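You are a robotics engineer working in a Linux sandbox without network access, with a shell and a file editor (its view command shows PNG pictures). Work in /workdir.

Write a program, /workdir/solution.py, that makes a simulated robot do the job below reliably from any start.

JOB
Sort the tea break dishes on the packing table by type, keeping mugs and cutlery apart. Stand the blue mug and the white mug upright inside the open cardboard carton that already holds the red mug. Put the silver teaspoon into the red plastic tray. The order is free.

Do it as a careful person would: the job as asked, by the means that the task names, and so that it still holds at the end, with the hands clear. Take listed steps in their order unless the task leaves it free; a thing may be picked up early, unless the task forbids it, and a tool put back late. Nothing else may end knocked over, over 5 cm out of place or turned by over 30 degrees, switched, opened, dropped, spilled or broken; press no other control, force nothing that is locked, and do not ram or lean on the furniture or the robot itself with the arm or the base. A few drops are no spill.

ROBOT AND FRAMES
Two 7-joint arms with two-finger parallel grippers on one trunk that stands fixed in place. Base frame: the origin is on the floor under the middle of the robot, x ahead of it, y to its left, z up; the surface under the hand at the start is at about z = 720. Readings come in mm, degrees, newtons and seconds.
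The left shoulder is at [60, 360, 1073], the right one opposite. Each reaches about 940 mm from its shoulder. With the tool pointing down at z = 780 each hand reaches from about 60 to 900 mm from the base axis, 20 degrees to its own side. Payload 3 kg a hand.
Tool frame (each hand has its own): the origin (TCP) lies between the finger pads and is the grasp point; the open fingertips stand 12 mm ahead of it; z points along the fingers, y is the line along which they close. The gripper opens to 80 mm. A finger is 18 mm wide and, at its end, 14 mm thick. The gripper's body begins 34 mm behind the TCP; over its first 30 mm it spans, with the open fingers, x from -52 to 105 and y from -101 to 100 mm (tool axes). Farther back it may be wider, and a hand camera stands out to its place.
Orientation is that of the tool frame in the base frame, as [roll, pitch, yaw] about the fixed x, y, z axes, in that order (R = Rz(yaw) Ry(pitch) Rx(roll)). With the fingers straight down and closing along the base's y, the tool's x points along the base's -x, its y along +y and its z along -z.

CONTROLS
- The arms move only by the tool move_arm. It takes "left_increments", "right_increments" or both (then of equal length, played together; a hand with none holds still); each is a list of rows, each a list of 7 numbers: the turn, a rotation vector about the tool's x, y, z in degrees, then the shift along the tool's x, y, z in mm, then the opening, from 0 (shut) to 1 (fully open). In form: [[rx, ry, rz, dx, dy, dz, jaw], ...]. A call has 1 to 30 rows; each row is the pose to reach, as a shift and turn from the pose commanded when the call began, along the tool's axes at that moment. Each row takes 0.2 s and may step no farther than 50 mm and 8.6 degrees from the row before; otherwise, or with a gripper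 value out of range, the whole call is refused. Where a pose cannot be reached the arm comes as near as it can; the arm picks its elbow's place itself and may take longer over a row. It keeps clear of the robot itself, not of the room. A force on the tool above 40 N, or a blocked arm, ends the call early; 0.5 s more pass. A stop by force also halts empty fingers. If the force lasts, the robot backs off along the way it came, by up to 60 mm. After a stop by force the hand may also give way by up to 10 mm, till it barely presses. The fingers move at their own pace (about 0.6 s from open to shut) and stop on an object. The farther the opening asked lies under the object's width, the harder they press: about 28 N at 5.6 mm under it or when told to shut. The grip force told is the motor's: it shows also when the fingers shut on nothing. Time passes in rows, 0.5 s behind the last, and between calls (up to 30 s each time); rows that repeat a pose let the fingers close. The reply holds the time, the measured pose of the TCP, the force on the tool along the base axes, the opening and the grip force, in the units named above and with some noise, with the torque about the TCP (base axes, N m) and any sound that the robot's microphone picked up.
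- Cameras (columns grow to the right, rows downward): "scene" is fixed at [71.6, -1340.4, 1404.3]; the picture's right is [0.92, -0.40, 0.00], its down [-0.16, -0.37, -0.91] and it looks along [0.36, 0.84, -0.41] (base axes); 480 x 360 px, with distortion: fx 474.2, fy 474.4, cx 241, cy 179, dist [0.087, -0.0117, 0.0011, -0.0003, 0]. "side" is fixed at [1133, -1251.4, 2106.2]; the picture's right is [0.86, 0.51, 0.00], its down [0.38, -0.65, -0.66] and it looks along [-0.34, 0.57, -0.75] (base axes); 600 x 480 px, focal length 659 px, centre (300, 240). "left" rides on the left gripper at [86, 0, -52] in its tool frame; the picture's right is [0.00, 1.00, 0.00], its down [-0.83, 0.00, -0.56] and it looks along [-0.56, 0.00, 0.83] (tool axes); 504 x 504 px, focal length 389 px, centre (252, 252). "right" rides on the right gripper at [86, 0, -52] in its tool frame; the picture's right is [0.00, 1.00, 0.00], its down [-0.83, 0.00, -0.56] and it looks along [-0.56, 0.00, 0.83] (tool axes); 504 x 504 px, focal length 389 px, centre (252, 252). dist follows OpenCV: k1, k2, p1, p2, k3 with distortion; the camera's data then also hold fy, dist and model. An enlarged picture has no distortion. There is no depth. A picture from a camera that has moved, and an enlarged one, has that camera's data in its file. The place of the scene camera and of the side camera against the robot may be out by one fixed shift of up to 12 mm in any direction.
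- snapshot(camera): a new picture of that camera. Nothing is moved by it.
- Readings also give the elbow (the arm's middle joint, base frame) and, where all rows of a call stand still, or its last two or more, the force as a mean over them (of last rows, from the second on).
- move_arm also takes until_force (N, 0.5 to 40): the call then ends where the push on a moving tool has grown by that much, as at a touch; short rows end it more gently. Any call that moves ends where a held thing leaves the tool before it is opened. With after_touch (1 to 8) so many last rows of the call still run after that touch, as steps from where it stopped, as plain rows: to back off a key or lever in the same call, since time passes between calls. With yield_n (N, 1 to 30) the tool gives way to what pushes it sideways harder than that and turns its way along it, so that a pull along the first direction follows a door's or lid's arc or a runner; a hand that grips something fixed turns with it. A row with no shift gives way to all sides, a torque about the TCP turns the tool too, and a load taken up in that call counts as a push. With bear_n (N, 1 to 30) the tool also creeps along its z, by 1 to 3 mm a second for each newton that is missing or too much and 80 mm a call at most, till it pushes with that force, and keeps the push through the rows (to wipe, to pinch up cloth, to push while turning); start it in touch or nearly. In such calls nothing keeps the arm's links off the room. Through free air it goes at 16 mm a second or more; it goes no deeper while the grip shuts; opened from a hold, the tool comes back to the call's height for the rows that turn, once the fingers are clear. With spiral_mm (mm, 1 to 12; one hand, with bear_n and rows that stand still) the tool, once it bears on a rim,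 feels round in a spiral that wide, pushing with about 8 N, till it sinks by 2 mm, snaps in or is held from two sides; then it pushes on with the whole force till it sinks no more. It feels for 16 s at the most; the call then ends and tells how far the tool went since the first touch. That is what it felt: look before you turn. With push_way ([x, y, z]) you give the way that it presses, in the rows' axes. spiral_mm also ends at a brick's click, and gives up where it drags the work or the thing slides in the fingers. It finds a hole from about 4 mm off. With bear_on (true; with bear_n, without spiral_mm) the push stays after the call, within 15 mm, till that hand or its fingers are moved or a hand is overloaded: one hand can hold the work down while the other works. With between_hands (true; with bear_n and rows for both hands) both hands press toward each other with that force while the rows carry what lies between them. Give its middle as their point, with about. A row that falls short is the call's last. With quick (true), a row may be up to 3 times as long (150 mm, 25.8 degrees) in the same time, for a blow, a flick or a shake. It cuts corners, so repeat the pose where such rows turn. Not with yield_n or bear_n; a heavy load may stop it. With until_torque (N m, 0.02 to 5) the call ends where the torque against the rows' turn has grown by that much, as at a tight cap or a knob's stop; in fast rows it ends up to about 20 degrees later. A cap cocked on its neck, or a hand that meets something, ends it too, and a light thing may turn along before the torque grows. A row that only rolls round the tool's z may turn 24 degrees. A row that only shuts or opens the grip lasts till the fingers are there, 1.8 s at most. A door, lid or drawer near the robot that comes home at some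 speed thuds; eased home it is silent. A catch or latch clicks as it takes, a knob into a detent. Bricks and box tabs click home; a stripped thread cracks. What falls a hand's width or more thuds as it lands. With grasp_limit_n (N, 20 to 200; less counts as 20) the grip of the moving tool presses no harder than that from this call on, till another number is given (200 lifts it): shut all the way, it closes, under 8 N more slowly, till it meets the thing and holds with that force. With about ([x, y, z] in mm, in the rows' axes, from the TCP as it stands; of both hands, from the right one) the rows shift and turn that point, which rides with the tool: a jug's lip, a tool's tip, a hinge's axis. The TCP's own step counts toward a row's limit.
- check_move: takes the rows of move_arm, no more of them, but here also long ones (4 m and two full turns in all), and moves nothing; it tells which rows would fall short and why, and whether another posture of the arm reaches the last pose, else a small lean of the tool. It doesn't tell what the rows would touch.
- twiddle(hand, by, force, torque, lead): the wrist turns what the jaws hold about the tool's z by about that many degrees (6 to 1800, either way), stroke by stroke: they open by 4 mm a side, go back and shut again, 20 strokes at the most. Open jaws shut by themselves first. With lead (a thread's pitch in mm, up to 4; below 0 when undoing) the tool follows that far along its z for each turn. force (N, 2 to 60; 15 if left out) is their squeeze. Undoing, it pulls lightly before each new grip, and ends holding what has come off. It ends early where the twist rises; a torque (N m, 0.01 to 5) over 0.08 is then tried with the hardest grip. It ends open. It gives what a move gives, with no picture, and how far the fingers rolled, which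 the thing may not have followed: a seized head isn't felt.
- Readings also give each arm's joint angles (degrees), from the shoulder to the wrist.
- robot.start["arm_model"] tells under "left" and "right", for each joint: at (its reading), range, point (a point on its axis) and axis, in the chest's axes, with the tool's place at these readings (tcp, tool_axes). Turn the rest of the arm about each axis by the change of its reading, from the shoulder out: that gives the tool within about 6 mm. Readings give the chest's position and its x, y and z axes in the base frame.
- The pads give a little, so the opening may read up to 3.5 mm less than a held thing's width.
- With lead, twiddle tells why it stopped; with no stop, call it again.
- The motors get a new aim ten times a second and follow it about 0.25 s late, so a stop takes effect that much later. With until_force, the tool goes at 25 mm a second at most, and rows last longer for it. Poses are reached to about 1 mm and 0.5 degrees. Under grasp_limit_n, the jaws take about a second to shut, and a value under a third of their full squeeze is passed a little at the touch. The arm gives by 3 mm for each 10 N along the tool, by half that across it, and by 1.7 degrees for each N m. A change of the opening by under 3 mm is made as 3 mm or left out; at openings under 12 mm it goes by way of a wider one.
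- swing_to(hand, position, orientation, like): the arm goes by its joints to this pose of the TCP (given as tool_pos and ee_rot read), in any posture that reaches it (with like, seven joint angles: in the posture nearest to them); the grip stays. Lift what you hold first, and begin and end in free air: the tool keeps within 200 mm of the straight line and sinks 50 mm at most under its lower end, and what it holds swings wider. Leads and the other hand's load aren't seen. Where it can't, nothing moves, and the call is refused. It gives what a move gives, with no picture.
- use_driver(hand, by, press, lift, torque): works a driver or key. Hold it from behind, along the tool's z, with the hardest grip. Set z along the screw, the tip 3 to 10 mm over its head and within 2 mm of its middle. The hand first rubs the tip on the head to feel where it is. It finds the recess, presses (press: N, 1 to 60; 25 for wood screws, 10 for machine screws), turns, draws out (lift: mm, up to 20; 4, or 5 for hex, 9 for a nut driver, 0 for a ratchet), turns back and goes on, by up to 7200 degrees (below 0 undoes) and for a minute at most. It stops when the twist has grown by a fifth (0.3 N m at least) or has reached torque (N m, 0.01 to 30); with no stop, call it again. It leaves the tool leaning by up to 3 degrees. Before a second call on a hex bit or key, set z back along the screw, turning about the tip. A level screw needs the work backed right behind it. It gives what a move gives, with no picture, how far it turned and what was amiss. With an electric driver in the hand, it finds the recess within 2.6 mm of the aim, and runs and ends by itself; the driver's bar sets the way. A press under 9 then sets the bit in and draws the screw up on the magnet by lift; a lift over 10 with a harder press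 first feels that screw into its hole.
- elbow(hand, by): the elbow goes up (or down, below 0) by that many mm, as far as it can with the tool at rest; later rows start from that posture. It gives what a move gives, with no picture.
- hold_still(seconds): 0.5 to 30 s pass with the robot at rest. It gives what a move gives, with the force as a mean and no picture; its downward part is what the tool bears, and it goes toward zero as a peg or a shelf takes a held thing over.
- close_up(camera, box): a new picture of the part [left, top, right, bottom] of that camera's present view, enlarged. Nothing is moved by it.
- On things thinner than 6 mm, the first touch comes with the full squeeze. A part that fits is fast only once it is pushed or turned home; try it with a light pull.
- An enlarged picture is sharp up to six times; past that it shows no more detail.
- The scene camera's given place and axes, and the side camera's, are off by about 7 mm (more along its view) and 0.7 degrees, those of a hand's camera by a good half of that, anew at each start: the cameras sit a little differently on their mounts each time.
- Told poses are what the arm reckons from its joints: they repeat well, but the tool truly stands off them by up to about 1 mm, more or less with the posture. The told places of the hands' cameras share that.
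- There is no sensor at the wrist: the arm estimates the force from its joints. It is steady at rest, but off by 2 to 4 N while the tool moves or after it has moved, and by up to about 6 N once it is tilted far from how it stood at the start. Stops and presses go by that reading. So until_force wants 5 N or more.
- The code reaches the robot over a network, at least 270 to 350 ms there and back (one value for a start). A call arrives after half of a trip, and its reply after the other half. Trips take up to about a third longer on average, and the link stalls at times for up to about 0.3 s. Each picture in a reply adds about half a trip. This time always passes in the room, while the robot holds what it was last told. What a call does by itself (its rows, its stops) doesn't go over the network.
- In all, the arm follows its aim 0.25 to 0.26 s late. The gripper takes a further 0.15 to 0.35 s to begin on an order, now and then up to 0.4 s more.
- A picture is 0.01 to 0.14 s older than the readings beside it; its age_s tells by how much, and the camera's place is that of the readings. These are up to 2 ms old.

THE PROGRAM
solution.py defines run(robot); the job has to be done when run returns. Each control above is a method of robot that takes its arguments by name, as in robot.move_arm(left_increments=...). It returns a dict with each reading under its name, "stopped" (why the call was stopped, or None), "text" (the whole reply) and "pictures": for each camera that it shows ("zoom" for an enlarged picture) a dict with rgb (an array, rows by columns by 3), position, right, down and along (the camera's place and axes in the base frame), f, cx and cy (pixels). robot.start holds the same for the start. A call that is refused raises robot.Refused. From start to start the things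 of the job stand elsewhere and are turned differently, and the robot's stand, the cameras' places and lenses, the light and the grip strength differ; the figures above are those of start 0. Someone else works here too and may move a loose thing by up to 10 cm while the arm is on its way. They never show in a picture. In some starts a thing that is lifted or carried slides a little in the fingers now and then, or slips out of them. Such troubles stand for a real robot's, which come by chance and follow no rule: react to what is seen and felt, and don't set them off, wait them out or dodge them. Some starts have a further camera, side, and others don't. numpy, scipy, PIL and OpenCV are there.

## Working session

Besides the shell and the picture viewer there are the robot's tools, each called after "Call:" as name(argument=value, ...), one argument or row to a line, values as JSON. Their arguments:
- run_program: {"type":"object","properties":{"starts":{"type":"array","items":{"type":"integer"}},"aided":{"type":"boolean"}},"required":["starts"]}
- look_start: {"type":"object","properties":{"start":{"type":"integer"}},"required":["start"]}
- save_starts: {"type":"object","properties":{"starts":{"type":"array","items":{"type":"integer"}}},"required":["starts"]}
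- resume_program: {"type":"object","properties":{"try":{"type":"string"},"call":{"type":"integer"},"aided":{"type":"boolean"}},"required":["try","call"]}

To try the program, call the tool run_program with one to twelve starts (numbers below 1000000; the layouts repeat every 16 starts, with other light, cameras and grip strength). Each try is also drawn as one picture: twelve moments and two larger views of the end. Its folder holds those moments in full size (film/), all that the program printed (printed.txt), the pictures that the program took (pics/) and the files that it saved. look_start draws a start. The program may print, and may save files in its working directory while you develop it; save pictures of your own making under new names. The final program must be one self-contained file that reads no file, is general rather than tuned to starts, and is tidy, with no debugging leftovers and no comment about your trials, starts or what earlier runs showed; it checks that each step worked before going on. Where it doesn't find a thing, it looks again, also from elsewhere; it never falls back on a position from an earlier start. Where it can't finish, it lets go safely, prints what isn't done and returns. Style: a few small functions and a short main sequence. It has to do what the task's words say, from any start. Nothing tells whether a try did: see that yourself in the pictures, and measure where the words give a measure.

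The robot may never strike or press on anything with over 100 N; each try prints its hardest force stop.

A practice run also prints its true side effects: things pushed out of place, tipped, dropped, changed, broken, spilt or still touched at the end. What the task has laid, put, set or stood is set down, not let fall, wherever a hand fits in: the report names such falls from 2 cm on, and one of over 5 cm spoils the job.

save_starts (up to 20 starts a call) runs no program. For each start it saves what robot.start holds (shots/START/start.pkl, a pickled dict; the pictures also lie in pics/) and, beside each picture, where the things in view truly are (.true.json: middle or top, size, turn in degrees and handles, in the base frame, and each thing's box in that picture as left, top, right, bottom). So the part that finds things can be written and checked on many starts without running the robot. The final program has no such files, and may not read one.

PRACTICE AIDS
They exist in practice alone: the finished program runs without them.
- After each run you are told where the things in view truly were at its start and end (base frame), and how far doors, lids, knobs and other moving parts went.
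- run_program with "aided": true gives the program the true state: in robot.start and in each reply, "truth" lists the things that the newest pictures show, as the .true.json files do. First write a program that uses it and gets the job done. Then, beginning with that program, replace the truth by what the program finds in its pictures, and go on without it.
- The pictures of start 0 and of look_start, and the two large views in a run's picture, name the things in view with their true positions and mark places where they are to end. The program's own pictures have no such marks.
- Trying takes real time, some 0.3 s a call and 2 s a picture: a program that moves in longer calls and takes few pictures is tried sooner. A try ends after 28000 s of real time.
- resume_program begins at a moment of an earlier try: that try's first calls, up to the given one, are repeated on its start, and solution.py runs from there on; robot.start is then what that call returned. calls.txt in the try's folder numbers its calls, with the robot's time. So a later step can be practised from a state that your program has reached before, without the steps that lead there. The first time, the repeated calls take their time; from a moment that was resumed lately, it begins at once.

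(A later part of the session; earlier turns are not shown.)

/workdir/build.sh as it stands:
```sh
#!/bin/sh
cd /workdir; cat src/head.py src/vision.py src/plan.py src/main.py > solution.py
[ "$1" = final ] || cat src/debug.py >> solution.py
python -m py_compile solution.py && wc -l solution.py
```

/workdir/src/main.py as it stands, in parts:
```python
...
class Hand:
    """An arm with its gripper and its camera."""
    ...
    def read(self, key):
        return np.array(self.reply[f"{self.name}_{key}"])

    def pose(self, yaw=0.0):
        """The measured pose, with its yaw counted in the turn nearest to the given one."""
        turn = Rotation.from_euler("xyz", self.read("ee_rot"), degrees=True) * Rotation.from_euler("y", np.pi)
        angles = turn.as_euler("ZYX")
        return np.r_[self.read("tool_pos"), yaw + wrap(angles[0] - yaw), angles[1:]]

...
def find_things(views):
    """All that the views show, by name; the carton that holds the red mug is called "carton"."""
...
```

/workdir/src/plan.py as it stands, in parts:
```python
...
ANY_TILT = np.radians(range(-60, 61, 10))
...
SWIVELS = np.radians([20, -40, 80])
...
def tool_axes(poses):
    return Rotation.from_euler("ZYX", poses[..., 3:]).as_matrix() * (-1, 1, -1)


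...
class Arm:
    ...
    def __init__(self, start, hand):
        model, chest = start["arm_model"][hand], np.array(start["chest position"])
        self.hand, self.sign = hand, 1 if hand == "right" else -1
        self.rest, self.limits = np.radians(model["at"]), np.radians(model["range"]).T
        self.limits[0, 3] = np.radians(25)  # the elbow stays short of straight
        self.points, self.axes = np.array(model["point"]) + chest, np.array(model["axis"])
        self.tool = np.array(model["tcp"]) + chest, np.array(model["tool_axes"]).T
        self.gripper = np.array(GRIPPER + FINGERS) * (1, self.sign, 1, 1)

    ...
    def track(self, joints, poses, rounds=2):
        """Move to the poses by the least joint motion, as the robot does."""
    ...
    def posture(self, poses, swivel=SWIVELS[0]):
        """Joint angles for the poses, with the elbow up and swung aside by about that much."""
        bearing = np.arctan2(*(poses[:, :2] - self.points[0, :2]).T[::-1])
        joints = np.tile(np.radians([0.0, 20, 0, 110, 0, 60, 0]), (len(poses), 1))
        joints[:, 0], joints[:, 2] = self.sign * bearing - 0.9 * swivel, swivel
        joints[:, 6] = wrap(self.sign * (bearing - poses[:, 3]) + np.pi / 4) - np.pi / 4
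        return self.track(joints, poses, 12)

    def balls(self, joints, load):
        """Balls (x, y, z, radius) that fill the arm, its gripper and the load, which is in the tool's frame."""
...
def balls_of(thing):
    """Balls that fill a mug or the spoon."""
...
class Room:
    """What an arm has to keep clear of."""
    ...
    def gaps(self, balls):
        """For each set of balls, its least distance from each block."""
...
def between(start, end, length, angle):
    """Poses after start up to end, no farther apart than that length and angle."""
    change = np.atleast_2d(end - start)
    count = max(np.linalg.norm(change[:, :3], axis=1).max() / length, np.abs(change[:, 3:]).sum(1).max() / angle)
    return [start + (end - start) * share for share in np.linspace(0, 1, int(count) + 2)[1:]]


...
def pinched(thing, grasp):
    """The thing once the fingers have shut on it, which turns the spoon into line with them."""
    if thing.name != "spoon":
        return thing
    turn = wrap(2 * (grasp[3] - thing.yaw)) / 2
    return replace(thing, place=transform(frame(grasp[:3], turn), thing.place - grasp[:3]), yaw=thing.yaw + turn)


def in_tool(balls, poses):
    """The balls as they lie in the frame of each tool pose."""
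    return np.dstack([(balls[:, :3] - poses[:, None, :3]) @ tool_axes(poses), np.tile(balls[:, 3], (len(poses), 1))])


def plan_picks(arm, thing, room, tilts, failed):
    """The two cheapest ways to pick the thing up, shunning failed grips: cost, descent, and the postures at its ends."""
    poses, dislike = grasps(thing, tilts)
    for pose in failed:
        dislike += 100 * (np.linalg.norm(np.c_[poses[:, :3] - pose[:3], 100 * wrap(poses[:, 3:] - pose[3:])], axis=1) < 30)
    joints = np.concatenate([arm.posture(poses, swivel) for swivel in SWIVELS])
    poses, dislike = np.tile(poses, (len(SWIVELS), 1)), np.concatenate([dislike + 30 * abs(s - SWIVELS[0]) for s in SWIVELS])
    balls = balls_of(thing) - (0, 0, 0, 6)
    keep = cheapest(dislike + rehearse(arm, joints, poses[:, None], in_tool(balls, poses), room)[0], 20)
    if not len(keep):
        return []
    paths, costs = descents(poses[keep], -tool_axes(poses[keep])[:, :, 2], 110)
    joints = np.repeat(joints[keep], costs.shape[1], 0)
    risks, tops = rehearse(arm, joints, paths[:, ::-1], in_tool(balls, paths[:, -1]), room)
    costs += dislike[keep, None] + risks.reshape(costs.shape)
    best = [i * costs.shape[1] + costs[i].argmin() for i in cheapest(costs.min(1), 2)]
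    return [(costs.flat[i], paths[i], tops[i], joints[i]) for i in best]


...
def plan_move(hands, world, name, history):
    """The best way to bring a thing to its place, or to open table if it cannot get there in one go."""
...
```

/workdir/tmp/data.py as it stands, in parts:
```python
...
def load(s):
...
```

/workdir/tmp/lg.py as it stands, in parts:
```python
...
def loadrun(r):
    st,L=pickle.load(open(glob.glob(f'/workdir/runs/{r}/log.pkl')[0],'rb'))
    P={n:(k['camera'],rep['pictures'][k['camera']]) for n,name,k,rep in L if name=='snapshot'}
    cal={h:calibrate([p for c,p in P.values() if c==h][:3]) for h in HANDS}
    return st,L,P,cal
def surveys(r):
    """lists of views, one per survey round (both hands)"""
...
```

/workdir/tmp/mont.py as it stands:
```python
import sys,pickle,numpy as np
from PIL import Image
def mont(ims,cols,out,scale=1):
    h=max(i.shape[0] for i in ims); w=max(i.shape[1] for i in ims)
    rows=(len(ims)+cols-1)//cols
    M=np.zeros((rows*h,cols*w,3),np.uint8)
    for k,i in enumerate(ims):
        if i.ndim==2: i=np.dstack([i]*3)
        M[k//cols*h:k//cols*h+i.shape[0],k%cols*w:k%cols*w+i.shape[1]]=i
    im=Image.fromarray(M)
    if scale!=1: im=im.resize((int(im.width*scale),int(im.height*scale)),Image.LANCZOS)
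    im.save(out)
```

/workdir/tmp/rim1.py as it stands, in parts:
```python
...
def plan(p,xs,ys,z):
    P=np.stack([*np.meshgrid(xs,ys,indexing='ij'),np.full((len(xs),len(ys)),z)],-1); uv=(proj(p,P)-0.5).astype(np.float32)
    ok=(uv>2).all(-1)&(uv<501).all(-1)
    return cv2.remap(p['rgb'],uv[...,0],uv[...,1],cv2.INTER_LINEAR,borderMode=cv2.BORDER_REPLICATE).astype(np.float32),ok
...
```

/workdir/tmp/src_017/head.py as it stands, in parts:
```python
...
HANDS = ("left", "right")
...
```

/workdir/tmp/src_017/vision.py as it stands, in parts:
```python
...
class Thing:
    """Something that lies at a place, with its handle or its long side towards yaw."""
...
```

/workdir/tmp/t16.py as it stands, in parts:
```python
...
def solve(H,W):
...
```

View /workdir/runs/018_start39/film.png

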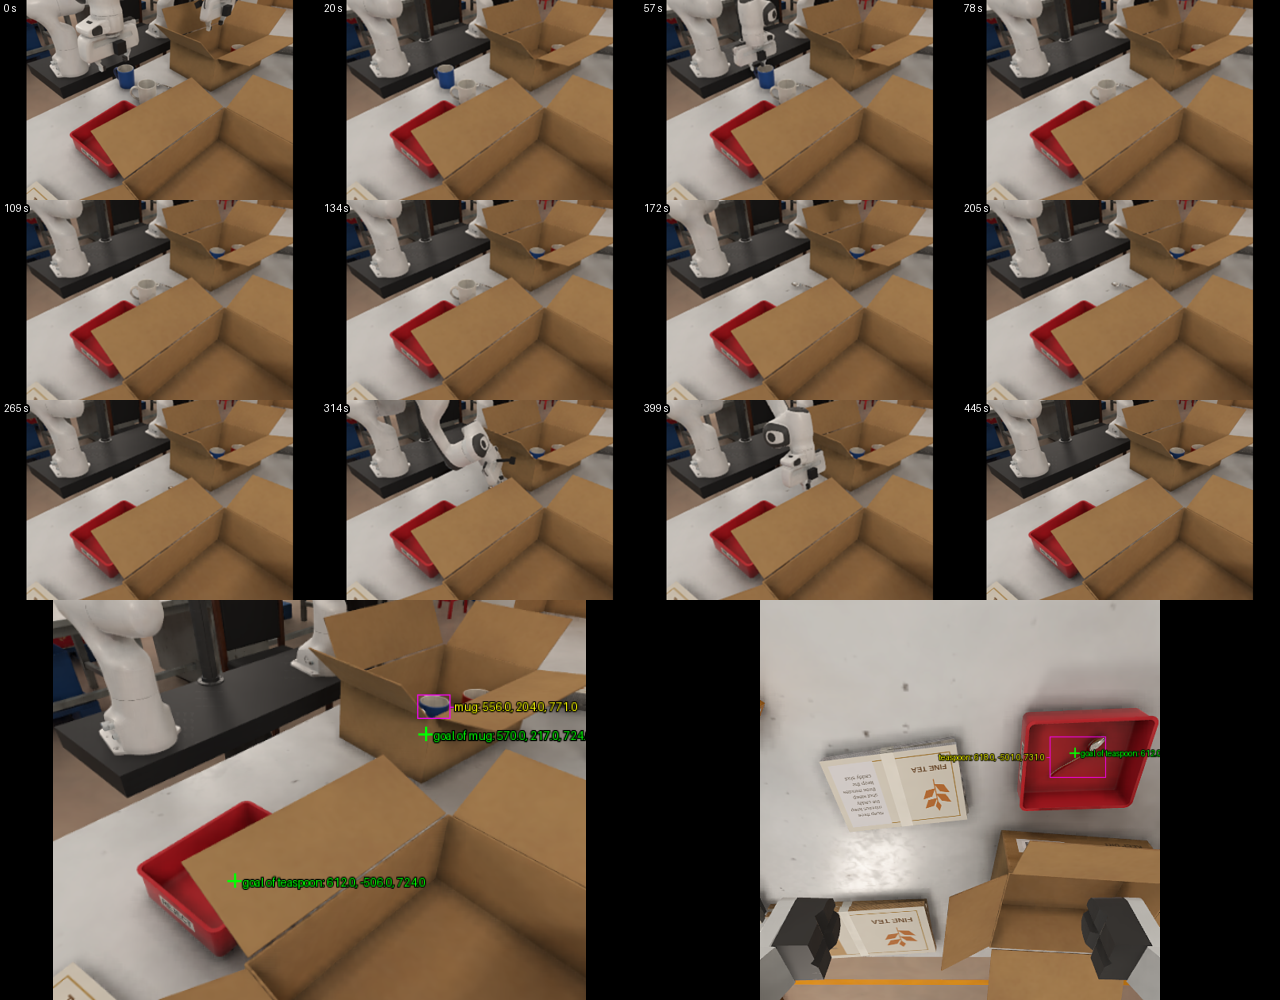

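```bash
cd /workdir/tmp && cat > t34.py <<'EOF'
from lg import *
st,L,P,cal=loadrun('018_start39')
class R: start=dict(pickle.load(open('/workdir/runs/017_start39/log.pkl','rb'))[0])
H=[Hand(R,h) for h in HANDS]; arm=H[1].arm
sv=surveys('018_start39')
W=find_things(sv[0][1]); room=Room([o for k,o in W.items() if k!='spoon'])
for c,p,top,bot in plan_picks(arm,W['spoon'],room,ANY_TILT,[]):
    print(round(c),np.degrees(top).round(),np.degrees(bot).round(),p[1,:3].round())
    q=top[None]
    for a,b in zip(p,p[1:]):
        for x in between(a,b,25,0.2): q=arm.track(q,x[None])
    print('   down again',np.degrees(q).round())
# second carry: gaps to the tray at the drop
W=find_things(sv[1][1]); p=plan_move(H,W,'spoon',[]); print(np.r_[p.drop[-1,:3],np.degrees(p.drop[-1,3:])].round(), p.way[:,:3].round().tolist())
for name,tray in(('seen',W['tray']),('true',replace(W['tray'],place=np.array([615,-503,720.])))):
    path=[*p.way,*p.drop[2:]]
    for a,b in zip(path,path[1:]):
        xs=np.array(between(a,b,5,0.05)); B=arm.balls(arm.posture(xs),in_tool(balls_of(pinched(W['spoon'],p.pick[-1])),p.pick[-1:]))
        g=Room([tray]).gaps(B[:,:,None])[...,3:].min(-1); print(name,g.min().round(1),np.unravel_index(g.argmin(),g.shape)[1]-14,end=' | ')
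    print()
EOF
python t34.py; grep -v snap ../runs/018_start39/trace.txt | grep -A22 "cost 84" | cut -c1-120
```

```text
78 [-105.   36.  125.  138.  -39.   38. -167.] [  24.   45.   -1.  125.  -10.  -21. -175.] [ 556. -208.  831.]
   down again [[  24.   45.   -0.  125.  -10.  -21. -176.]]
85 [-105.   40.  125.  140.  -43.   41. -164.] [  24.   44.   -1.  128.  -10.  -23. -176.] [ 543. -216.  831.]
   down again [[  25.   44.   -2.  128.  -11.  -23. -175.]]
[ 632. -516.  738.  -42.  -10.    0.] [[618.0, -185.0, 754.0], [621.0, -256.0, 755.0], [621.0, -256.0, 843.0], [632.0, -516.0, 843.0]]
seen 29.6 0 | seen 31.5 0 | seen 32.0 37 | seen 39.6 26 | seen 13.6 26 | 
true 26.8 0 | true 28.9 0 | true 32.0 37 | true 39.0 43 | true 9.0 8 | 
  plan_move -> right cost 84 way 4 pick [618, -185, 734, 6, -10, 0] hov [599, -272, 842, 6, -10, 0] place [632, -516, 73
45 move_ r 377.6 [399.9, -760.6, 1299.9] w 40.0 0.1 F [-2.1, 0.3, -0.3] 
46 swing r 380.6 [599.4, -271.9, 1140.3] w 40.0 0.0 F [-1.7, -0.1, -0.1] 
47 move_ r 384.5 [606.5, -186.0, 792.1] w 40.0 0.2 F [-2.1, -0.8, -1.4] 
  find_handle -> spoon[602, -182]@6 (0s)
49 move_ r 386.1 [606.3, -181.6, 794.0] w 40.0 0.0 F [-1.8, 0.1, -0.7] 
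50 move_ r 390.9 [615.3, -180.2, 746.3] w 40.0 0.1 F [-3.0, -0.3, -0.7] 
51 move_ r 392.8 [618.0, -180.3, 733.8] w 40.1 0.4 F [-2.7, -0.1, 1.1] 
52 move_ r 394.6 [618.0, -180.4, 733.7] w 6.2 44.5 F [-2.2, -1.0, 0.0] 
  take -> True (39s)
53 move_ r 395.6 [617.2, -185.4, 753.6] w 6.0 45.3 F [-0.4, 0.6, -1.6] 
54 move_ r 397.1 [620.9, -256.0, 754.5] w 6.0 44.9 F [-1.2, 0.6, -0.5] 
55 move_ r 398.9 [621.0, -255.6, 843.4] w 6.0 45.0 F [-1.9, 0.1, -1.5] 
56 move_ r 401.9 [633.3, -516.4, 841.7] w 6.0 45.6 F [-3.2, 0.1, -0.8] 
57 move_ r 404.5 [632.4, -515.4, 797.9] w 6.0 44.8 F [-2.0, -0.6, -0.5] 
58 move_ r 409.4 [632.6, -515.3, 750.2] w 6.0 45.2 F [-1.7, -0.3, 0.0] 
59 move_ r 411.7 [631.8, -515.7, 737.3] w 6.2 44.8 F [-2.2, 0.1, -0.8] stopped in row 7 (right hand): the force on the t
  set_down -> True (12s)
60 move_ r 413.5 [631.8, -515.6, 737.4] w 40.1 0.0 F [-2.0, 0.5, -0.7] 
61 move_ r 417.6 [633.8, -516.1, 1140.2] w 40.1 0.1 F [-1.5, 1.1, -0.5] 
62 swing r 420.5 [399.6, -759.9, 1300.1] w 40.1 0.1 F [-2.1, -0.4, -0.5] 
63 move_ l 425.3 [430.8, 100.6, 1398.7] w 79.8 0.1 F [2.2, 0.8, 1.8] 
65 move_ l 428.3 [519.5, 419.4, 1359.5] w 79.8 0.0 F [1.0, 2.4, 2.1] 
```

```bash
cd /workdir/tmp && cat > t35.py <<'EOF'
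from lg import *
class R: start=dict(pickle.load(open('/workdir/runs/017_start39/log.pkl','rb'))[0])
arm=Hand(R,'right').arm
a=np.radians([210,30,0])
p=np.array([[556.4,-208.2,1140.6,*a],[556,-208,831,*a],[578.2,-110.1,786.8,*a]])
for q0 in ([-105,36,125,138,-39,38,-167],[-104,37,124,138,-40.5,39,-166],[-102,39,122,138,-43,40,-164],[-108,33,128,138,-35,36,-170]):
  for step in (25,5):
    q=np.radians(q0)[None]; out=[]
    for u,v in zip(p,p[1:]):
        for x in between(u,v,step,0.2): q=arm.track(q,x[None]); out.append(np.degrees(q[0]).round())
    print(q0[4],step,out[-1], 'min|j6|',np.abs(np.array(out)[:,5]).min(), 'j5 range',np.array(out)[:,4].min(),np.array(out)[:,4].max())
EOF
python t35.py
```

```text
-39 25 [  23.   35.    0.  135.  -10.  -20. -177.] min|j6| 1.0 j5 range -41.0 -10.0
-39 5 [  22.   35.    1.  135.   -9.  -20. -178.] min|j6| 0.0 j5 range -41.0 -9.0
-40.5 25 [  25.   35.   -3.  135.  -15.  -20. -171.] min|j6| 1.0 j5 range -44.0 -15.0
-40.5 5 [  24.   35.   -2.  135.  -14.  -20. -173.] min|j6| 0.0 j5 range -44.0 -14.0
-43 25 [  30.   36.  -11.  133.  -28.  -21. -158.] min|j6| 2.0 j5 range -53.0 -28.0
-43 5 [  30.   35.  -10.  134.  -26.  -21. -160.] min|j6| 0.0 j5 range -57.0 -26.0
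-35 25 [  19.   35.    6.  135.    1.  -20. -188.] min|j6| 0.0 j5 range -36.0 1.0
-35 5 [  18.   35.    7.  135.    2.  -20. -189.] min|j6| 0.0 j5 range -36.0 2.0
```

```bash
cd /workdir/tmp && cat > t36.py <<'EOF'
# model against readings, row by row as commanded
from lg import *
import os
rows=[]
for f in sorted(glob.glob('/workdir/runs/01[23789]_*/log.pkl')):
    st,L=pickle.load(open(f,'rb'))
    if 'arm_model' not in st: continue
    class R: start=st
    H={h:Hand(R,h) for h in HANDS}
    for n,name,k,rep in L:
        if name=='snapshot': continue
        h=k.get('hand') or ('left' if 'left_increments' in k else 'right'); hand=H[h]
        before=hand.pose(); q=np.radians(hand.read('joint angles'))[None]; hand.reply=rep; real=np.radians(hand.read('joint angles'))
        if name=='swing_to' or rep['stopped'] or min(before[2],hand.pose()[2])>1100: continue
        inc=np.array(k[h+'_increments'])
        if np.abs(inc[:,:6]).max()<25: continue
        A=tool_axes(before); lo=99
        for r in inc:
            T=A@Rotation.from_rotvec(r[:3],degrees=True).as_matrix()
            q=hand.arm.track(q,np.r_[before[:3]+A@r[3:6],Rotation.from_matrix(T*(-1,1,-1)).as_euler('ZYX')][None]); lo=min(lo,np.degrees(q[0,5]))
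        Z=np.zeros((1,1,4)); e=np.linalg.norm((hand.arm.balls(q,Z)-hand.arm.balls(real[None],Z))[0,:10,:3],axis=1).max()
        rows.append((e,lo,f.split('/')[3],n,np.degrees(real).round(),np.degrees(q[0]).round()))
print(len(rows))
for r in sorted(rows,key=lambda r:-r[0])[:12]: print(round(r[0]),round(r[1]),*r[2:])
lo=np.array([r[1] for r in rows]); e=np.array([r[0] for r in rows])
for a,b in((-40,-10),(-10,0),(0,5),(5,10),(10,20),(20,99)):
    m=(lo>=a)&(lo<b); print(a,b,m.sum(),np.percentile(e[m],[50,90,100]).round() if m.any() else '')
print('lowest real j6',sorted(r[4][5] for r in rows)[:12])
EOF
python t36.py
```

```text
1206
221 -40 018_start39 28 [-100.   35.  116.  142.  -47.   31. -162.] [  55.    7.  -47.  109. -155.  -40.  -37.]
172 -22 018_start39 19 [ -18.   43.   35.  120. -117.   11.  -92.] [  30.   35.  -10.  134.  -28.  -21. -158.]
14 1 017_start39 97 [  -6.  -22.   20.  130.    8.   70. -194.] [ -12.  -22.   26.  129.   10.   71. -195.]
13 -6 012_start10 138 [ 35.  14.   3. 163.  -3.  -7.  -1.] [ 37.  14.  -1. 162. -11.  -6.   5.]
13 30 019_start52 21 [ 46.  19.  15. 132. -10.  30. -21.] [ 40.  20.  21. 132. -14.  30. -19.]
12 31 013_start18 84 [  -7.   20.   17.  130.  -11.   31. -159.] [ -12.   21.   22.  130.  -15.   31. -156.]
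12 -3 019_start52 139 [ 37.  31.  23. 138.  -4.  -4. -31.] [ 36.  31.  22. 138. -11.  -3. -25.]
12 55 013_start27 21 [ 42.  51.  15.  77. -14.  54.  90.] [ 40.  51.  18.  76. -17.  55.  91.]
12 31 012_start10 148 [-116.   44.  135.  133.  -24.   90. -148.] [-119.   43.  136.  134.  -23.   89. -149.]
11 31 012_start4 21 [ 44.  19.  17. 132. -11.  30. -20.] [ 39.  20.  22. 131. -15.  31. -17.]
9 39 019_start52 105 [ 33.  31.  14. 111. -12.  39.   9.] [ 30.  32.  17. 111. -14.  39.  11.]
9 35 017_start38 56 [ 23.  25.  17. 122. -13.  34. -32.] [ 20.  26.  20. 122. -15.  35. -30.]
-40 -10 7 [  5. 192. 221.]
-10 0 32 [ 2.  7. 13.]
0 5 43 [ 2.  7. 14.]
5 10 46 [2. 4. 8.]
10 20 110 [2. 5. 8.]
20 99 968 [ 1.  4. 13.]
lowest real j6 [np.float64(-19.0), np.float64(-19.0), np.float64(-7.0), np.float64(-7.0), np.float64(-7.0), np.float64(-6.0), np.float64(-6.0), np.float64(-6.0), np.float64(-4.0), np.float64(-4.0), np.float64(-4.0), np.float64(-4.0)]
```

```bash
cd /workdir && python - <<'EOF'
p=open('src/plan.py').read()
p=p.replace('''        self.limits[0, 3] = np.radians(25)  # the elbow stays short of straight
''','''        self.limits[0, [3, 5]] = np.radians([25, -20])  # the elbow stays short of straight, the wrist hardly folds back
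''').replace("dislike + 30 * abs(s - SWIVELS[0])","dislike + 60 * abs(s - SWIVELS[0])")
open('src/plan.py','w').write(p)
EOF
./build.sh; cd tmp; python t32.py - 0 1 23 32 39 103 106 108 128 160 199 231 234 252; cat > t37.py <<'EOF'
from t16 import *
st,w=pickle.load(open('w39.pkl','rb')); W={k:Thing(*v) for k,v in w.items()}
class R: start=st
solve([Hand(R,h) for h in HANDS],W); print()
EOF
python t37.py
```

```text
894 solution.py
0 moved [618.  23.] 6 {'tray': 322, 'carton': 44}
1 moved [407. 175.] 341 {'tray': 450, 'carton': 17}
23 dropped [ 633. -322.] 41 {'tray': 7, 'carton': 262}
160 moved [511.  47.] 3 {'tray': 349, 'carton': 38}
231 moved [548. -41.] 147 {'tray': 294, 'carton': 15}
5 of 14 mean cost 312.0 time 3.3
| spoon r 307 -20 j3=120 low   
```

Call:
run_program(
  starts=[40,41,42,43,44,45,46,47,50,51,53,54],
)

```text
start 40: the program ran to its end; ended at 354 s after 139 calls; force stops 0; side effects: none; picture: runs/020_start40/film.png
truly, at the start (base frame, mm): mug middle [509.0, 37.0, 767.0], turned 155.0 degrees; open carton top [620.0, 433.0, 724.0], turned -98.0 degrees; mug middle [675.0, -18.0, 767.0], turned -56.0 degrees; teaspoon middle [400.0, 123.0, 727.0], turned -90.0 degrees; reject tray top [671.0, -287.0, 724.0], turned -107.0 degrees; wide carton first long flap middle [433.0, 459.0, 957.0], turned to 120.1 degrees (shut 0.0, open 120.0); wide carton second end flap middle [583.0, 171.0, 941.0], turned to 135.3 degrees (shut 0.0, open 120.0); wide carton middle [620.0, 433.0, 805.0], turned -98.0 degrees; wide carton second long flap middle [841.0, 402.0, 904.0], turned to 170.7 degrees (shut 0.0, open 120.0); mug middle [686.0, 527.0, 771.0], turned -90.0 degrees; shallow carton first long flap middle [830.0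, -228.0, 897.0], turned to 160.6 degrees (shut 0.0, open 120.0); reject tray middle [671.0, -287.0, 755.0], turned -107.0 degrees; wide carton first end flap middle [657.0, 694.0, 941.0], turned to 135.3 degrees (shut 0.0, open 120.0)
truly, at the end (base frame, mm): mug middle [602.0, 423.0, 771.0], turned -143.0 degrees; open carton top [620.0, 433.0, 724.0], turned -98.0 degrees; mug middle [682.0, 306.0, 771.0], turned -77.0 degrees; teaspoon middle [673.0, -285.0, 731.0], turned -152.0 degrees; reject tray top [671.0, -287.0, 724.0], turned -107.0 degrees; wide carton first end flap middle [657.0, 694.0, 941.0], turned to 135.3 degrees (shut 0.0, open 120.0)
truly, parts that move: wide carton first long flap turns from 0 (shut) to 120 (open) degrees: 120.1 at the start, 120.1 to 120.2 on the way, 120.2 at the end; wide carton second end flap turns from 0 (shut) to 120 (open) degrees: 135.3 at the start, 135.3 to 135.3 on the way, 135.3 at the end; wide carton second long flap turns from 0 (shut) to 120 (open) degrees: 170.7 at the start, 170.7 to 170.8 on the way, 170.8 at the end; shallow carton first long flap turns from 0 (shut) to 120 (open) degrees: 160.6 at the start, 160.6 to 160.6 on the way, 160.6 at the end; wide carton first end flap turns from 0 (shut) to 120 (open) degrees: 135.3 at the start, 135.3 to 135.3 on the way, 135.3 at the end; shallow carton first end flap turns from 0 (shut) to 120 (open) degrees: 150.4 at the start, 150.4 to 150.4 on the way, 150.4 at the end

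start 41: the program ran to its end; ended at 296 s after 119 calls; force stops 0; side effects: none; picture: runs/020_start41/film.png
truly, at the start (base frame, mm): mug middle [384.0, 8.0, 767.0], turned 109.0 degrees; open carton top [570.0, 481.0, 724.0], turned -98.0 degrees; mug middle [538.0, 41.0, 767.0], turned -114.0 degrees; teaspoon middle [350.0, 171.0, 727.0], turned -90.0 degrees; reject tray top [548.0, -452.0, 724.0], turned -34.0 degrees; wide carton second end flap middle [533.0, 219.0, 941.0], turned to 135.3 degrees (shut 0.0, open 120.0); wide carton first long flap middle [383.0, 507.0, 957.0], turned to 120.1 degrees (shut 0.0, open 120.0); shallow carton first long flap middle [780.0, -180.0, 897.0], turned to 160.6 degrees (shut 0.0, open 120.0); wide carton middle [570.0, 481.0, 805.0], turned -98.0 degrees; wide carton second long flap middle [791.0, 450.0, 904.0], turned to 170.7 degrees (shut 0.0, open 120.0); mug middle [636.0, 575.0, 771.0], turned -90.0 degrees; reject tray middle [548.0, -452.0, 755.0], turned -34.0 degrees; wide carton first end flap middle [607.0, 742.0, 941.0], turned to 135.3 degrees (shut 0.0, open 120.0)
truly, at the end (base frame, mm): mug middle [562.0, 496.0, 771.0], turned 111.0 degrees; open carton top [570.0, 481.0, 724.0], turned -98.0 degrees; mug middle [611.0, 378.0, 771.0], turned 7.0 degrees; teaspoon middle [530.0, -438.0, 731.0], turned -64.0 degrees; reject tray top [548.0, -452.0, 724.0], turned -34.0 degrees; wide carton first end flap middle [607.0, 742.0, 941.0], turned to 135.3 degrees (shut 0.0, open 120.0); wide carton first long flap middle [383.0, 507.0, 957.0], turned to 120.2 degrees (shut 0.0, open 120.0)
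truly, parts that move: wide carton second end flap turns from 0 (shut) to 120 (open) degrees: 135.3 at the start, 135.3 to 135.3 on the way, 135.3 at the end; wide carton first long flap turns from 0 (shut) to 120 (open) degrees: 120.1 at the start, 120.1 to 120.2 on the way, 120.2 at the end; shallow carton first long flap turns from 0 (shut) to 120 (open) degrees: 160.6 at the start, 160.6 to 160.6 on the way, 160.6 at the end; wide carton second long flap turns from 0 (shut) to 120 (open) degrees: 170.7 at the start, 170.7 to 170.8 on the way, 170.8 at the end; wide carton first end flap turns from 0 (shut) to 120 (open) degrees: 135.3 at the start, 135.3 to 135.3 on the way, 135.3 at the end

start 42: the program ran to its end; ended at 447 s after 173 calls; force stops 0; side effects: none; picture: runs/020_start42/film.png
truly, at the start (base frame, mm): mug middle [335.0, -356.0, 767.0], turned 9.0 degrees; mug middle [530.0, -88.0, 767.0], turned 99.0 degrees; teaspoon middle [375.0, -106.0, 727.0], turned 38.0 degrees; reject tray top [321.0, -655.0, 724.0], turned -6.0 degrees; wide carton second end flap middle [483.0, -24.0, 941.0], turned to 135.3 degrees (shut 0.0, open 120.0); wide carton second long flap middle [741.0, 206.0, 904.0], turned to 170.7 degrees (shut 0.0, open 120.0); wide carton middle [520.0, 237.0, 805.0], turned -98.0 degrees; wide carton first long flap middle [333.0, 263.0, 957.0], turned to 120.1 degrees (shut 0.0, open 120.0); reject tray middle [321.0, -655.0, 755.0], turned -6.0 degrees; shallow carton first long flap middle [730.0, -424.0, 897.0], turned to 160.6 degrees (shut 0.0, open 120.0); mug middle [586.0, 331.0, 771.0], turned -90.0 degrees
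truly, at the end (base frame, mm): mug middle [558.0, 178.0, 771.0], turned 53.0 degrees; open carton top [520.0, 237.0, 724.0], turned -98.0 degrees; mug middle [436.0, 232.0, 771.0], turned -122.0 degrees; teaspoon middle [311.0, -658.0, 731.0], turned 21.0 degrees; reject tray top [321.0, -655.0, 724.0], turned -6.0 degrees
truly, parts that move: wide carton second end flap turns from 0 (shut) to 120 (open) degrees: 135.3 at the start, 135.3 to 135.3 on the way, 135.3 at the end; wide carton second long flap turns from 0 (shut) to 120 (open) degrees: 170.7 at the start, 170.7 to 170.8 on the way, 170.8 at the end; wide carton first long flap turns from 0 (shut) to 120 (open) degrees: 120.1 at the start, 120.1 to 120.2 on the way, 120.2 at the end; shallow carton first long flap turns from 0 (shut) to 120 (open) degrees: 160.6 at the start, 160.6 to 160.6 on the way, 160.6 at the end; wide carton first end flap turns from 0 (shut) to 120 (open) degrees: 135.3 at the start, 135.3 to 135.3 on the way, 135.3 at the end; shallow carton first end flap turns from 0 (shut) to 120 (open) degrees: 150.4 at the start, 150.4 to 150.4 on the way, 150.4 at the end

start 43: the program ran to its end; ended at 858 s after 339 calls; force stops 0; side effects: teaspoon was let fall 3 cm into its place; picture: runs/020_start43/film.png
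truly, at the start (base frame, mm): mug middle [504.0, -263.0, 767.0], turned -179.0 degrees; open carton top [635.0, 280.0, 724.0], turned -98.0 degrees; mug middle [691.0, -51.0, 767.0], turned 6.0 degrees; teaspoon middle [342.0, -57.0, 727.0], turned 85.0 degrees; reject tray top [632.0, -591.0, 724.0], turned -121.0 degrees; wide carton second end flap middle [598.0, 19.0, 941.0], turned to 135.3 degrees (shut 0.0, open 120.0); wide carton first long flap middle [448.0, 306.0, 957.0], turned to 120.1 degrees (shut 0.0, open 120.0); wide carton middle [635.0, 280.0, 805.0], turned -98.0 degrees; shallow carton first long flap middle [845.0, -381.0, 897.0], turned to 160.6 degrees (shut 0.0, open 120.0); reject tray middle [632.0, -591.0, 755.0], turned -121.0 degrees; wide carton second long flap middle [856.0, 249.0, 904.0], turned to 170.7 degrees (shut 0.0, open 120.0); mug middle [701.0, 374.0, 771.0], turned -90.0 degrees
truly, at the end (base frame, mm): mug middle [662.0, 223.0, 771.0], turned -102.0 degrees; open carton top [635.0, 280.0, 724.0], turned -98.0 degrees; mug middle [593.0, 393.0, 771.0], turned 166.0 degrees; teaspoon middle [658.0, -595.0, 731.0], turned 76.0 degrees; reject tray top [672.0, -615.0, 724.0], turned -124.0 degrees
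truly, parts that move: wide carton second end flap turns from 0 (shut) to 120 (open) degrees: 135.3 at the start, 135.3 to 135.3 on the way, 135.3 at the end; wide carton first long flap turns from 0 (shut) to 120 (open) degrees: 120.1 at the start, 120.1 to 120.2 on the way, 120.2 at the end; shallow carton first long flap turns from 0 (shut) to 120 (open) degrees: 160.6 at the start, 160.6 to 160.6 on the way, 160.6 at the end; wide carton second long flap turns from 0 (shut) to 120 (open) degrees: 170.7 at the start, 170.7 to 170.8 on the way, 170.8 at the end; wide carton first end flap turns from 0 (shut) to 120 (open) degrees: 135.3 at the start, 135.3 to 135.3 on the way, 135.3 at the end; shallow carton first end flap turns from 0 (shut) to 120 (open) degrees: 150.4 at the start, 150.4 to 150.4 on the way, 150.4 at the end; shallow carton second end flap turns from 0 (shut) to 120 (open) degrees: 150.4 at the start, 150.4 to 150.4 on the way, 150.4 at the end

start 44: the program ran to its end; ended at 308 s after 118 calls; force stops 0; side effects: none; picture: runs/020_start44/film.png
truly, at the start (base frame, mm): mug middle [383.0, -269.0, 767.0], turned 120.0 degrees; open carton top [570.0, 212.0, 724.0], turned -98.0 degrees; mug middle [529.0, -323.0, 767.0], turned 107.0 degrees; teaspoon middle [357.0, -123.0, 727.0], turned -39.0 degrees; reject tray top [494.0, -522.0, 724.0], turned 81.0 degrees; wide carton second end flap middle [533.0, -49.0, 941.0], turned to 135.3 degrees (shut 0.0, open 120.0); wide carton first long flap middle [383.0, 238.0, 957.0], turned to 120.1 degrees (shut 0.0, open 120.0); reject tray middle [494.0, -522.0, 755.0], turned 81.0 degrees; wide carton middle [570.0, 212.0, 805.0], turned -98.0 degrees; shallow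 carton first long flap middle [780.0, -449.0, 897.0], turned to 160.6 degrees (shut 0.0, open 120.0); wide carton second long flap middle [791.0, 181.0, 904.0], turned to 170.7 degrees (shut 0.0, open 120.0); mug middle [636.0, 306.0, 771.0], turned -90.0 degrees
truly, at the end (base frame, mm): mug middle [590.0, 184.0, 771.0], turned 138.0 degrees; open carton top [570.0, 212.0, 724.0], turned -98.0 degrees; mug middle [574.0, 64.0, 771.0], turned -150.0 degrees; teaspoon middle [494.0, -521.0, 731.0], turned -54.0 degrees; reject tray top [494.0, -522.0, 724.0], turned 81.0 degrees
truly, parts that move: wide carton second end flap turns from 0 (shut) to 120 (open) degrees: 135.3 at the start, 135.3 to 135.3 on the way, 135.3 at the end; wide carton first long flap turns from 0 (shut) to 120 (open) degrees: 120.1 at the start, 120.1 to 120.2 on the way, 120.2 at the end; shallow carton first long flap turns from 0 (shut) to 120 (open) degrees: 160.6 at the start, 160.6 to 160.6 on the way, 160.6 at the end; wide carton second long flap turns from 0 (shut) to 120 (open) degrees: 170.7 at the start, 170.7 to 170.8 on the way, 170.8 at the end; wide carton first end flap turns from 0 (shut) to 120 (open) degrees: 135.3 at the start, 135.3 to 135.3 on the way, 135.3 at the end

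start 45: the program ran to its end; ended at 350 s after 140 calls; force stops 0; side effects: none; picture: runs/020_start45/film.png
truly, at the start (base frame, mm): mug middle [327.0, -315.0, 767.0], turned -90.0 degrees; open carton top [520.0, 142.0, 724.0], turned -98.0 degrees; mug middle [549.0, -191.0, 767.0], turned 7.0 degrees; teaspoon middle [431.0, -269.0, 727.0], turned 99.0 degrees; reject tray top [422.0, -545.0, 724.0], turned -154.0 degrees; wide carton second end flap middle [483.0, -119.0, 941.0], turned to 135.3 degrees (shut 0.0, open 120.0); reject tray middle [422.0, -545.0, 755.0], turned -154.0 degrees; wide carton first long flap middle [333.0, 168.0, 957.0], turned to 120.1 degrees (shut 0.0, open 120.0); wide carton middle [520.0, 142.0, 805.0], turned -98.0 degrees; wide carton second long flap middle [741.0, 111.0, 904.0], turned to 170.7 degrees (shut 0.0, open 120.0); shallow carton first long flap middle [730.0, -519.0, 897.0], turned to 160.6 degrees (shut 0.0, open 120.0); mug middle [586.0, 236.0, 771.0], turned -90.0 degrees
truly, at the end (base frame, mm): mug middle [553.0, 81.0, 771.0], turned 48.0 degrees; open carton top [520.0, 142.0, 724.0], turned -98.0 degrees; mug middle [491.0, 231.0, 771.0], turned 100.0 degrees; teaspoon middle [426.0, -550.0, 731.0], turned 160.0 degrees; reject tray top [422.0, -545.0, 724.0], turned -154.0 degrees
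truly, parts that move: wide carton second end flap turns from 0 (shut) to 120 (open) degrees: 135.3 at the start, 135.3 to 135.3 on the way, 135.3 at the end; wide carton first long flap turns from 0 (shut) to 120 (open) degrees: 120.1 at the start, 120.1 to 120.2 on the way, 120.2 at the end; wide carton second long flap turns from 0 (shut) to 120 (open) degrees: 170.7 at the start, 170.7 to 170.8 on the way, 170.8 at the end; shallow carton first long flap turns from 0 (shut) to 120 (open) degrees: 160.6 at the start, 160.6 to 160.6 on the way, 160.6 at the end; wide carton first end flap turns from 0 (shut) to 120 (open) degrees: 135.3 at the start, 135.3 to 135.3 on the way, 135.3 at the end

start 46: the program ran to its end; ended at 436 s after 170 calls; force stops 0; side effects: none; picture: runs/020_start46/film.png
truly, at the start (base frame, mm): mug middle [415.0, -114.0, 767.0], turned 171.0 degrees; open carton top [727.0, 330.0, 724.0], turned -98.0 degrees; mug middle [642.0, 21.0, 767.0], turned -168.0 degrees; teaspoon middle [423.0, 46.0, 727.0], turned -27.0 degrees; reject tray top [515.0, -396.0, 724.0], turned -171.0 degrees; wide carton second end flap middle [690.0, 68.0, 941.0], turned to 135.3 degrees (shut 0.0, open 120.0); wide carton first long flap middle [540.0, 356.0, 957.0], turned to 120.1 degrees (shut 0.0, open 120.0); reject tray middle [515.0, -396.0, 755.0], turned -171.0 degrees; shallow carton first long flap middle [937.0, -331.0, 897.0], turned to 160.6 degrees (shut 0.0, open 120.0); wide carton middle [727.0, 330.0, 805.0], turned -98.0 degrees; wide carton second long flap middle [948.0, 299.0, 904.0], turned to 170.7 degrees (shut 0.0, open 120.0)
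truly, at the end (base frame, mm): mug middle [762.0, 246.0, 771.0], turned -56.0 degrees; open carton top [727.0, 330.0, 724.0], turned -98.0 degrees; mug middle [698.0, 353.0, 771.0], turned -77.0 degrees; teaspoon middle [498.0, -419.0, 731.0], turned -126.0 degrees; reject tray top [515.0, -396.0, 724.0], turned -171.0 degrees
truly, parts that move: wide carton second end flap turns from 0 (shut) to 120 (open) degrees: 135.3 at the start, 135.3 to 135.3 on the way, 135.3 at the end; wide carton first long flap turns from 0 (shut) to 120 (open) degrees: 120.1 at the start, 120.1 to 120.2 on the way, 120.2 at the end; shallow carton first long flap turns from 0 (shut) to 120 (open) degrees: 160.6 at the start, 160.6 to 160.6 on the way, 160.6 at the end; wide carton second long flap turns from 0 (shut) to 120 (open) degrees: 170.7 at the start, 170.7 to 170.8 on the way, 170.8 at the end; wide carton first end flap turns from 0 (shut) to 120 (open) degrees: 135.3 at the start, 135.3 to 135.3 on the way, 135.3 at the end

start 47: the program ran to its end; ended at 429 s after 174 calls; force stops 0; side effects: none; picture: runs/020_start47/film.png
truly, at the start (base frame, mm): mug middle [352.0, -89.0, 767.0], turned -75.0 degrees; open carton top [570.0, 376.0, 724.0], turned -98.0 degrees; mug middle [539.0, 5.0, 767.0], turned -47.0 degrees; teaspoon middle [374.0, 16.0, 727.0], turned -11.0 degrees; reject tray top [616.0, -444.0, 724.0], turned 55.0 degrees; wide carton second end flap middle [533.0, 114.0, 941.0], turned to 135.3 degrees (shut 0.0, open 120.0); shallow carton first long flap middle [780.0, -285.0, 897.0], turned to 160.6 degrees (shut 0.0, open 120.0); wide carton second long flap middle [791.0, 345.0, 904.0], turned to 170.7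 degrees (shut 0.0, open 120.0); wide carton middle [570.0, 376.0, 805.0], turned -98.0 degrees; reject tray middle [616.0, -444.0, 755.0], turned 55.0 degrees; wide carton first long flap middle [383.0, 402.0, 957.0], turned to 120.1 degrees (shut 0.0, open 120.0); mug middle [636.0, 470.0, 771.0], turned -90.0 degrees; wide carton first end flap middle [607.0, 637.0, 941.0], turned to 135.3 degrees (shut 0.0, open 120.0)
truly, at the end (base frame, mm): mug middle [586.0, 374.0, 771.0], turned -4.0 degrees; open carton top [570.0, 376.0, 724.0], turned -98.0 degrees; mug middle [517.0, 265.0, 771.0], turned 75.0 degrees; teaspoon middle [599.0, -432.0, 731.0], turned -166.0 degrees; reject tray top [616.0, -444.0, 724.0], turned 55.0 degrees; wide carton first end flap middle [607.0, 637.0, 941.0], turned to 135.3 degrees (shut 0.0, open 120.0)
truly, parts that move: wide carton second end flap turns from 0 (shut) to 120 (open) degrees: 135.3 at the start, 135.3 to 135.3 on the way, 135.3 at the end; shallow carton first long flap turns from 0 (shut) to 120 (open) degrees: 160.6 at the start, 160.6 to 160.6 on the way, 160.6 at the end; wide carton second long flap turns from 0 (shut) to 120 (open) degrees: 170.7 at the start, 170.7 to 170.8 on the way, 170.8 at the end; wide carton first long flap turns from 0 (shut) to 120 (open) degrees: 120.1 at the start, 120.1 to 120.2 on the way, 120.2 at the end; wide carton first end flap turns from 0 (shut) to 120 (open) degrees: 135.3 at the start, 135.3 to 135.3 on the way, 135.3 at the end; shallow carton second end flap turns from 0 (shut) to 120 (open) degrees: 150.4 at the start, 150.4 to 150.4 on the way, 150.4 at the end

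start 50: the program ran to its end; ended at 371 s after 147 calls; force stops 0; side effects: none; picture: runs/020_start50/film.png
truly, at the start (base frame, mm): mug middle [353.0, -196.0, 767.0], turned 20.0 degrees; open carton top [647.0, 280.0, 724.0], turned -98.0 degrees; mug middle [567.0, -66.0, 767.0], turned -117.0 degrees; teaspoon middle [400.0, -87.0, 727.0], turned 170.0 degrees; reject tray top [494.0, -623.0, 724.0], turned 74.0 degrees; wide carton second end flap middle [610.0, 19.0, 941.0], turned to 135.3 degrees (shut 0.0, open 120.0); wide carton first long flap middle [460.0, 306.0, 957.0], turned to 120.1 degrees (shut 0.0, open 120.0); reject tray middle [494.0, -623.0, 755.0], turned 74.0 degrees; wide carton middle [647.0, 280.0, 805.0], turned -98.0 degrees; shallow carton first long flap middle [857.0, -381.0, 897.0], turned to 160.6 degrees (shut 0.0, open 120.0); wide carton second long flap middle [868.0, 249.0, 904.0], turned to 170.7 degrees (shut 0.0, open 120.0)
truly, at the end (base frame, mm): mug middle [640.0, 293.0, 771.0], turned 112.0 degrees; open carton top [647.0, 280.0, 724.0], turned -98.0 degrees; mug middle [686.0, 164.0, 771.0], turned -20.0 degrees; teaspoon middle [488.0, -632.0, 731.0], turned 26.0 degrees; reject tray top [494.0, -623.0, 724.0], turned 74.0 degrees
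truly, parts that move: wide carton second end flap turns from 0 (shut) to 120 (open) degrees: 135.3 at the start, 135.3 to 135.3 on the way, 135.3 at the end; wide carton first long flap turns from 0 (shut) to 120 (open) degrees: 120.1 at the start, 120.1 to 120.2 on the way, 120.2 at the end; shallow carton first long flap turns from 0 (shut) to 120 (open) degrees: 160.6 at the start, 160.6 to 160.6 on the way, 160.6 at the end; wide carton second long flap turns from 0 (shut) to 120 (open) degrees: 170.7 at the start, 170.7 to 170.8 on the way, 170.8 at the end; wide carton first end flap turns from 0 (shut) to 120 (open) degrees: 135.3 at the start, 135.3 to 135.3 on the way, 135.3 at the end

start 51: the program ran to its end; ended at 486 s after 194 calls; force stops 0; side effects: none; picture: runs/020_start51/film.png
truly, at the start (base frame, mm): mug middle [294.0, -232.0, 767.0], turned -121.0 degrees; open carton top [520.0, 241.0, 724.0], turned -98.0 degrees; mug middle [549.0, -116.0, 767.0], turned -58.0 degrees; teaspoon middle [418.0, -176.0, 727.0], turned -118.0 degrees; reject tray top [537.0, -421.0, 724.0], turned -85.0 degrees; wide carton second end flap middle [483.0, -20.0, 941.0], turned to 135.3 degrees (shut 0.0, open 120.0); shallow carton first long flap middle [730.0, -420.0, 897.0], turned to 160.6 degrees (shut 0.0, open 120.0); reject tray middle [537.0, -421.0, 755.0], turned -85.0 degrees; wide carton second long flap middle [741.0, 210.0, 904.0], turned to 170.7 degrees (shut 0.0, open 120.0); wide carton middle [520.0, 241.0, 805.0], turned -98.0 degrees; wide carton first long flap middle [333.0, 267.0, 957.0], turned to 120.1 degrees (shut 0.0, open 120.0); mug middle [586.0, 335.0, 771.0], turned -90.0 degrees
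truly, at the end (base frame, mm): mug middle [556.0, 154.0, 771.0], turned -64.0 degrees; open carton top [520.0, 241.0, 724.0], turned -98.0 degrees; mug middle [500.0, 248.0, 771.0], turned 7.0 degrees; teaspoon middle [552.0, -410.0, 731.0], turned -26.0 degrees; reject tray top [537.0, -421.0, 724.0], turned -85.0 degrees
truly, parts that move: wide carton second end flap turns from 0 (shut) to 120 (open) degrees: 135.3 at the start, 135.3 to 135.3 on the way, 135.3 at the end; shallow carton first long flap turns from 0 (shut) to 120 (open) degrees: 160.6 at the start, 160.6 to 160.6 on the way, 160.6 at the end; wide carton second long flap turns from 0 (shut) to 120 (open) degrees: 170.7 at the start, 170.7 to 170.8 on the way, 170.8 at the end; wide carton first long flap turns from 0 (shut) to 120 (open) degrees: 120.1 at the start, 120.1 to 120.2 on the way, 120.2 at the end; wide carton first end flap turns from 0 (shut) to 120 (open) degrees: 135.3 at the start, 135.3 to 135.3 on the way, 135.3 at the end; shallow carton first end flap turns from 0 (shut) to 120 (open) degrees: 150.4 at the start, 150.4 to 150.4 on the way, 150.4 at the end

start 53: the program ran to its end; ended at 424 s after 167 calls; force stops 0; side effects: none; picture: runs/020_start53/film.png
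truly, at the start (base frame, mm): mug middle [407.0, -37.0, 767.0], turned 96.0 degrees; open carton top [520.0, 292.0, 724.0], turned -98.0 degrees; mug middle [514.0, -230.0, 767.0], turned 134.0 degrees; teaspoon middle [310.0, -110.0, 727.0], turned 94.0 degrees; reject tray top [359.0, -475.0, 724.0], turned -1.0 degrees; wide carton second end flap middle [483.0, 30.0, 941.0], turned to 135.3 degrees (shut 0.0, open 120.0); wide carton second long flap middle [741.0, 261.0, 904.0], turned to 170.7 degrees (shut 0.0, open 120.0); shallow carton first long flap middle [730.0, -369.0, 897.0], turned to 160.6 degrees (shut 0.0, open 120.0); reject tray middle [359.0, -475.0, 755.0], turned -1.0 degrees; shallow carton first end flap middle [973.0, -124.0, 905.0], turned to 150.4 degrees (shut 0.0, open 120.0); wide carton middle [520.0, 292.0, 805.0], turned -98.0 degrees; mug middle [586.0, 386.0, 771.0], turned -90.0 degrees; wide carton first long flap middle [333.0, 318.0, 957.0], turned to 120.1 degrees (shut 0.0, open 120.0)
truly, at the end (base frame, mm): mug middle [490.0, 276.0, 771.0], turned 53.0 degrees; open carton top [520.0, 292.0, 724.0], turned -98.0 degrees; mug middle [565.0, 187.0, 771.0], turned 163.0 degrees; teaspoon middle [359.0, -475.0, 731.0], turned -32.0 degrees; reject tray top [359.0, -475.0, 724.0], turned -1.0 degrees; wide carton first end flap middle [557.0, 553.0, 941.0], turned to 135.3 degrees (shut 0.0, open 120.0)
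truly, parts that move: wide carton second end flap turns from 0 (shut) to 120 (open) degrees: 135.3 at the start, 135.3 to 135.3 on the way, 135.3 at the end; wide carton second long flap turns from 0 (shut) to 120 (open) degrees: 170.7 at the start, 170.7 to 170.8 on the way, 170.8 at the end; shallow carton first long flap turns from 0 (shut) to 120 (open) degrees: 160.6 at the start, 160.6 to 160.6 on the way, 160.6 at the end; shallow carton first end flap turns from 0 (shut) to 120 (open) degrees: 150.4 at the start, 150.4 to 150.4 on the way, 150.4 at the end; wide carton first long flap turns from 0 (shut) to 120 (open) degrees: 120.1 at the start, 120.1 to 120.2 on the way, 120.2 at the end; wide carton first end flap turns from 0 (shut) to 120 (open) degrees: 135.3 at the start, 135.3 to 135.3 on the way, 135.3 at the end

start 54: the program ran to its end; ended at 300 s after 119 calls; force stops 0; side effects: none; picture: runs/020_start54/film.png
truly, at the start (base frame, mm): mug middle [408.0, -26.0, 767.0], turned 1.0 degrees; open carton top [620.0, 458.0, 724.0], turned -98.0 degrees; mug middle [553.0, -5.0, 767.0], turned -6.0 degrees; teaspoon middle [400.0, 148.0, 727.0], turned -90.0 degrees; reject tray top [493.0, -335.0, 724.0], turned 33.0 degrees; wide carton second end flap middle [583.0, 196.0, 941.0], turned to 135.3 degrees (shut 0.0, open 120.0); wide carton first long flap middle [433.0, 484.0, 957.0], turned to 120.1 degrees (shut 0.0, open 120.0); wide carton middle [620.0, 458.0, 805.0], turned -98.0 degrees; reject tray middle [493.0, -335.0, 755.0], turned 33.0 degrees; shallow carton first long flap middle [830.0, -203.0, 897.0], turned to 160.6 degrees (shut 0.0, open 120.0); wide carton second long flap middle [841.0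, 427.0, 904.0], turned to 170.7 degrees (shut 0.0, open 120.0); mug middle [686.0, 552.0, 771.0], turned -90.0 degrees
truly, at the end (base frame, mm): mug middle [611.0, 473.0, 771.0], turned 111.0 degrees; open carton top [620.0, 458.0, 724.0], turned -98.0 degrees; mug middle [654.0, 340.0, 771.0], turned -46.0 degrees; teaspoon middle [483.0, -312.0, 731.0], turned -11.0 degrees; reject tray top [493.0, -335.0, 724.0], turned 33.0 degrees; wide carton first long flap middle [433.0, 484.0, 957.0], turned to 120.2 degrees (shut 0.0, open 120.0); wide carton first end flap middle [657.0, 719.0, 941.0], turned to 135.3 degrees (shut 0.0, open 120.0)
truly, parts that move: wide carton second end flap turns from 0 (shut) to 120 (open) degrees: 135.3 at the start, 135.3 to 135.3 on the way, 135.3 at the end; wide carton first long flap turns from 0 (shut) to 120 (open) degrees: 120.1 at the start, 120.1 to 120.2 on the way, 120.2 at the end; shallow carton first long flap turns from 0 (shut) to 120 (open) degrees: 160.6 at the start, 160.6 to 160.6 on the way, 160.6 at the end; wide carton second long flap turns from 0 (shut) to 120 (open) degrees: 170.7 at the start, 170.7 to 170.8 on the way, 170.8 at the end; wide carton first end flap turns from 0 (shut) to 120 (open) degrees: 135.3 at the start, 135.3 to 135.3 on the way, 135.3 at the end
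```

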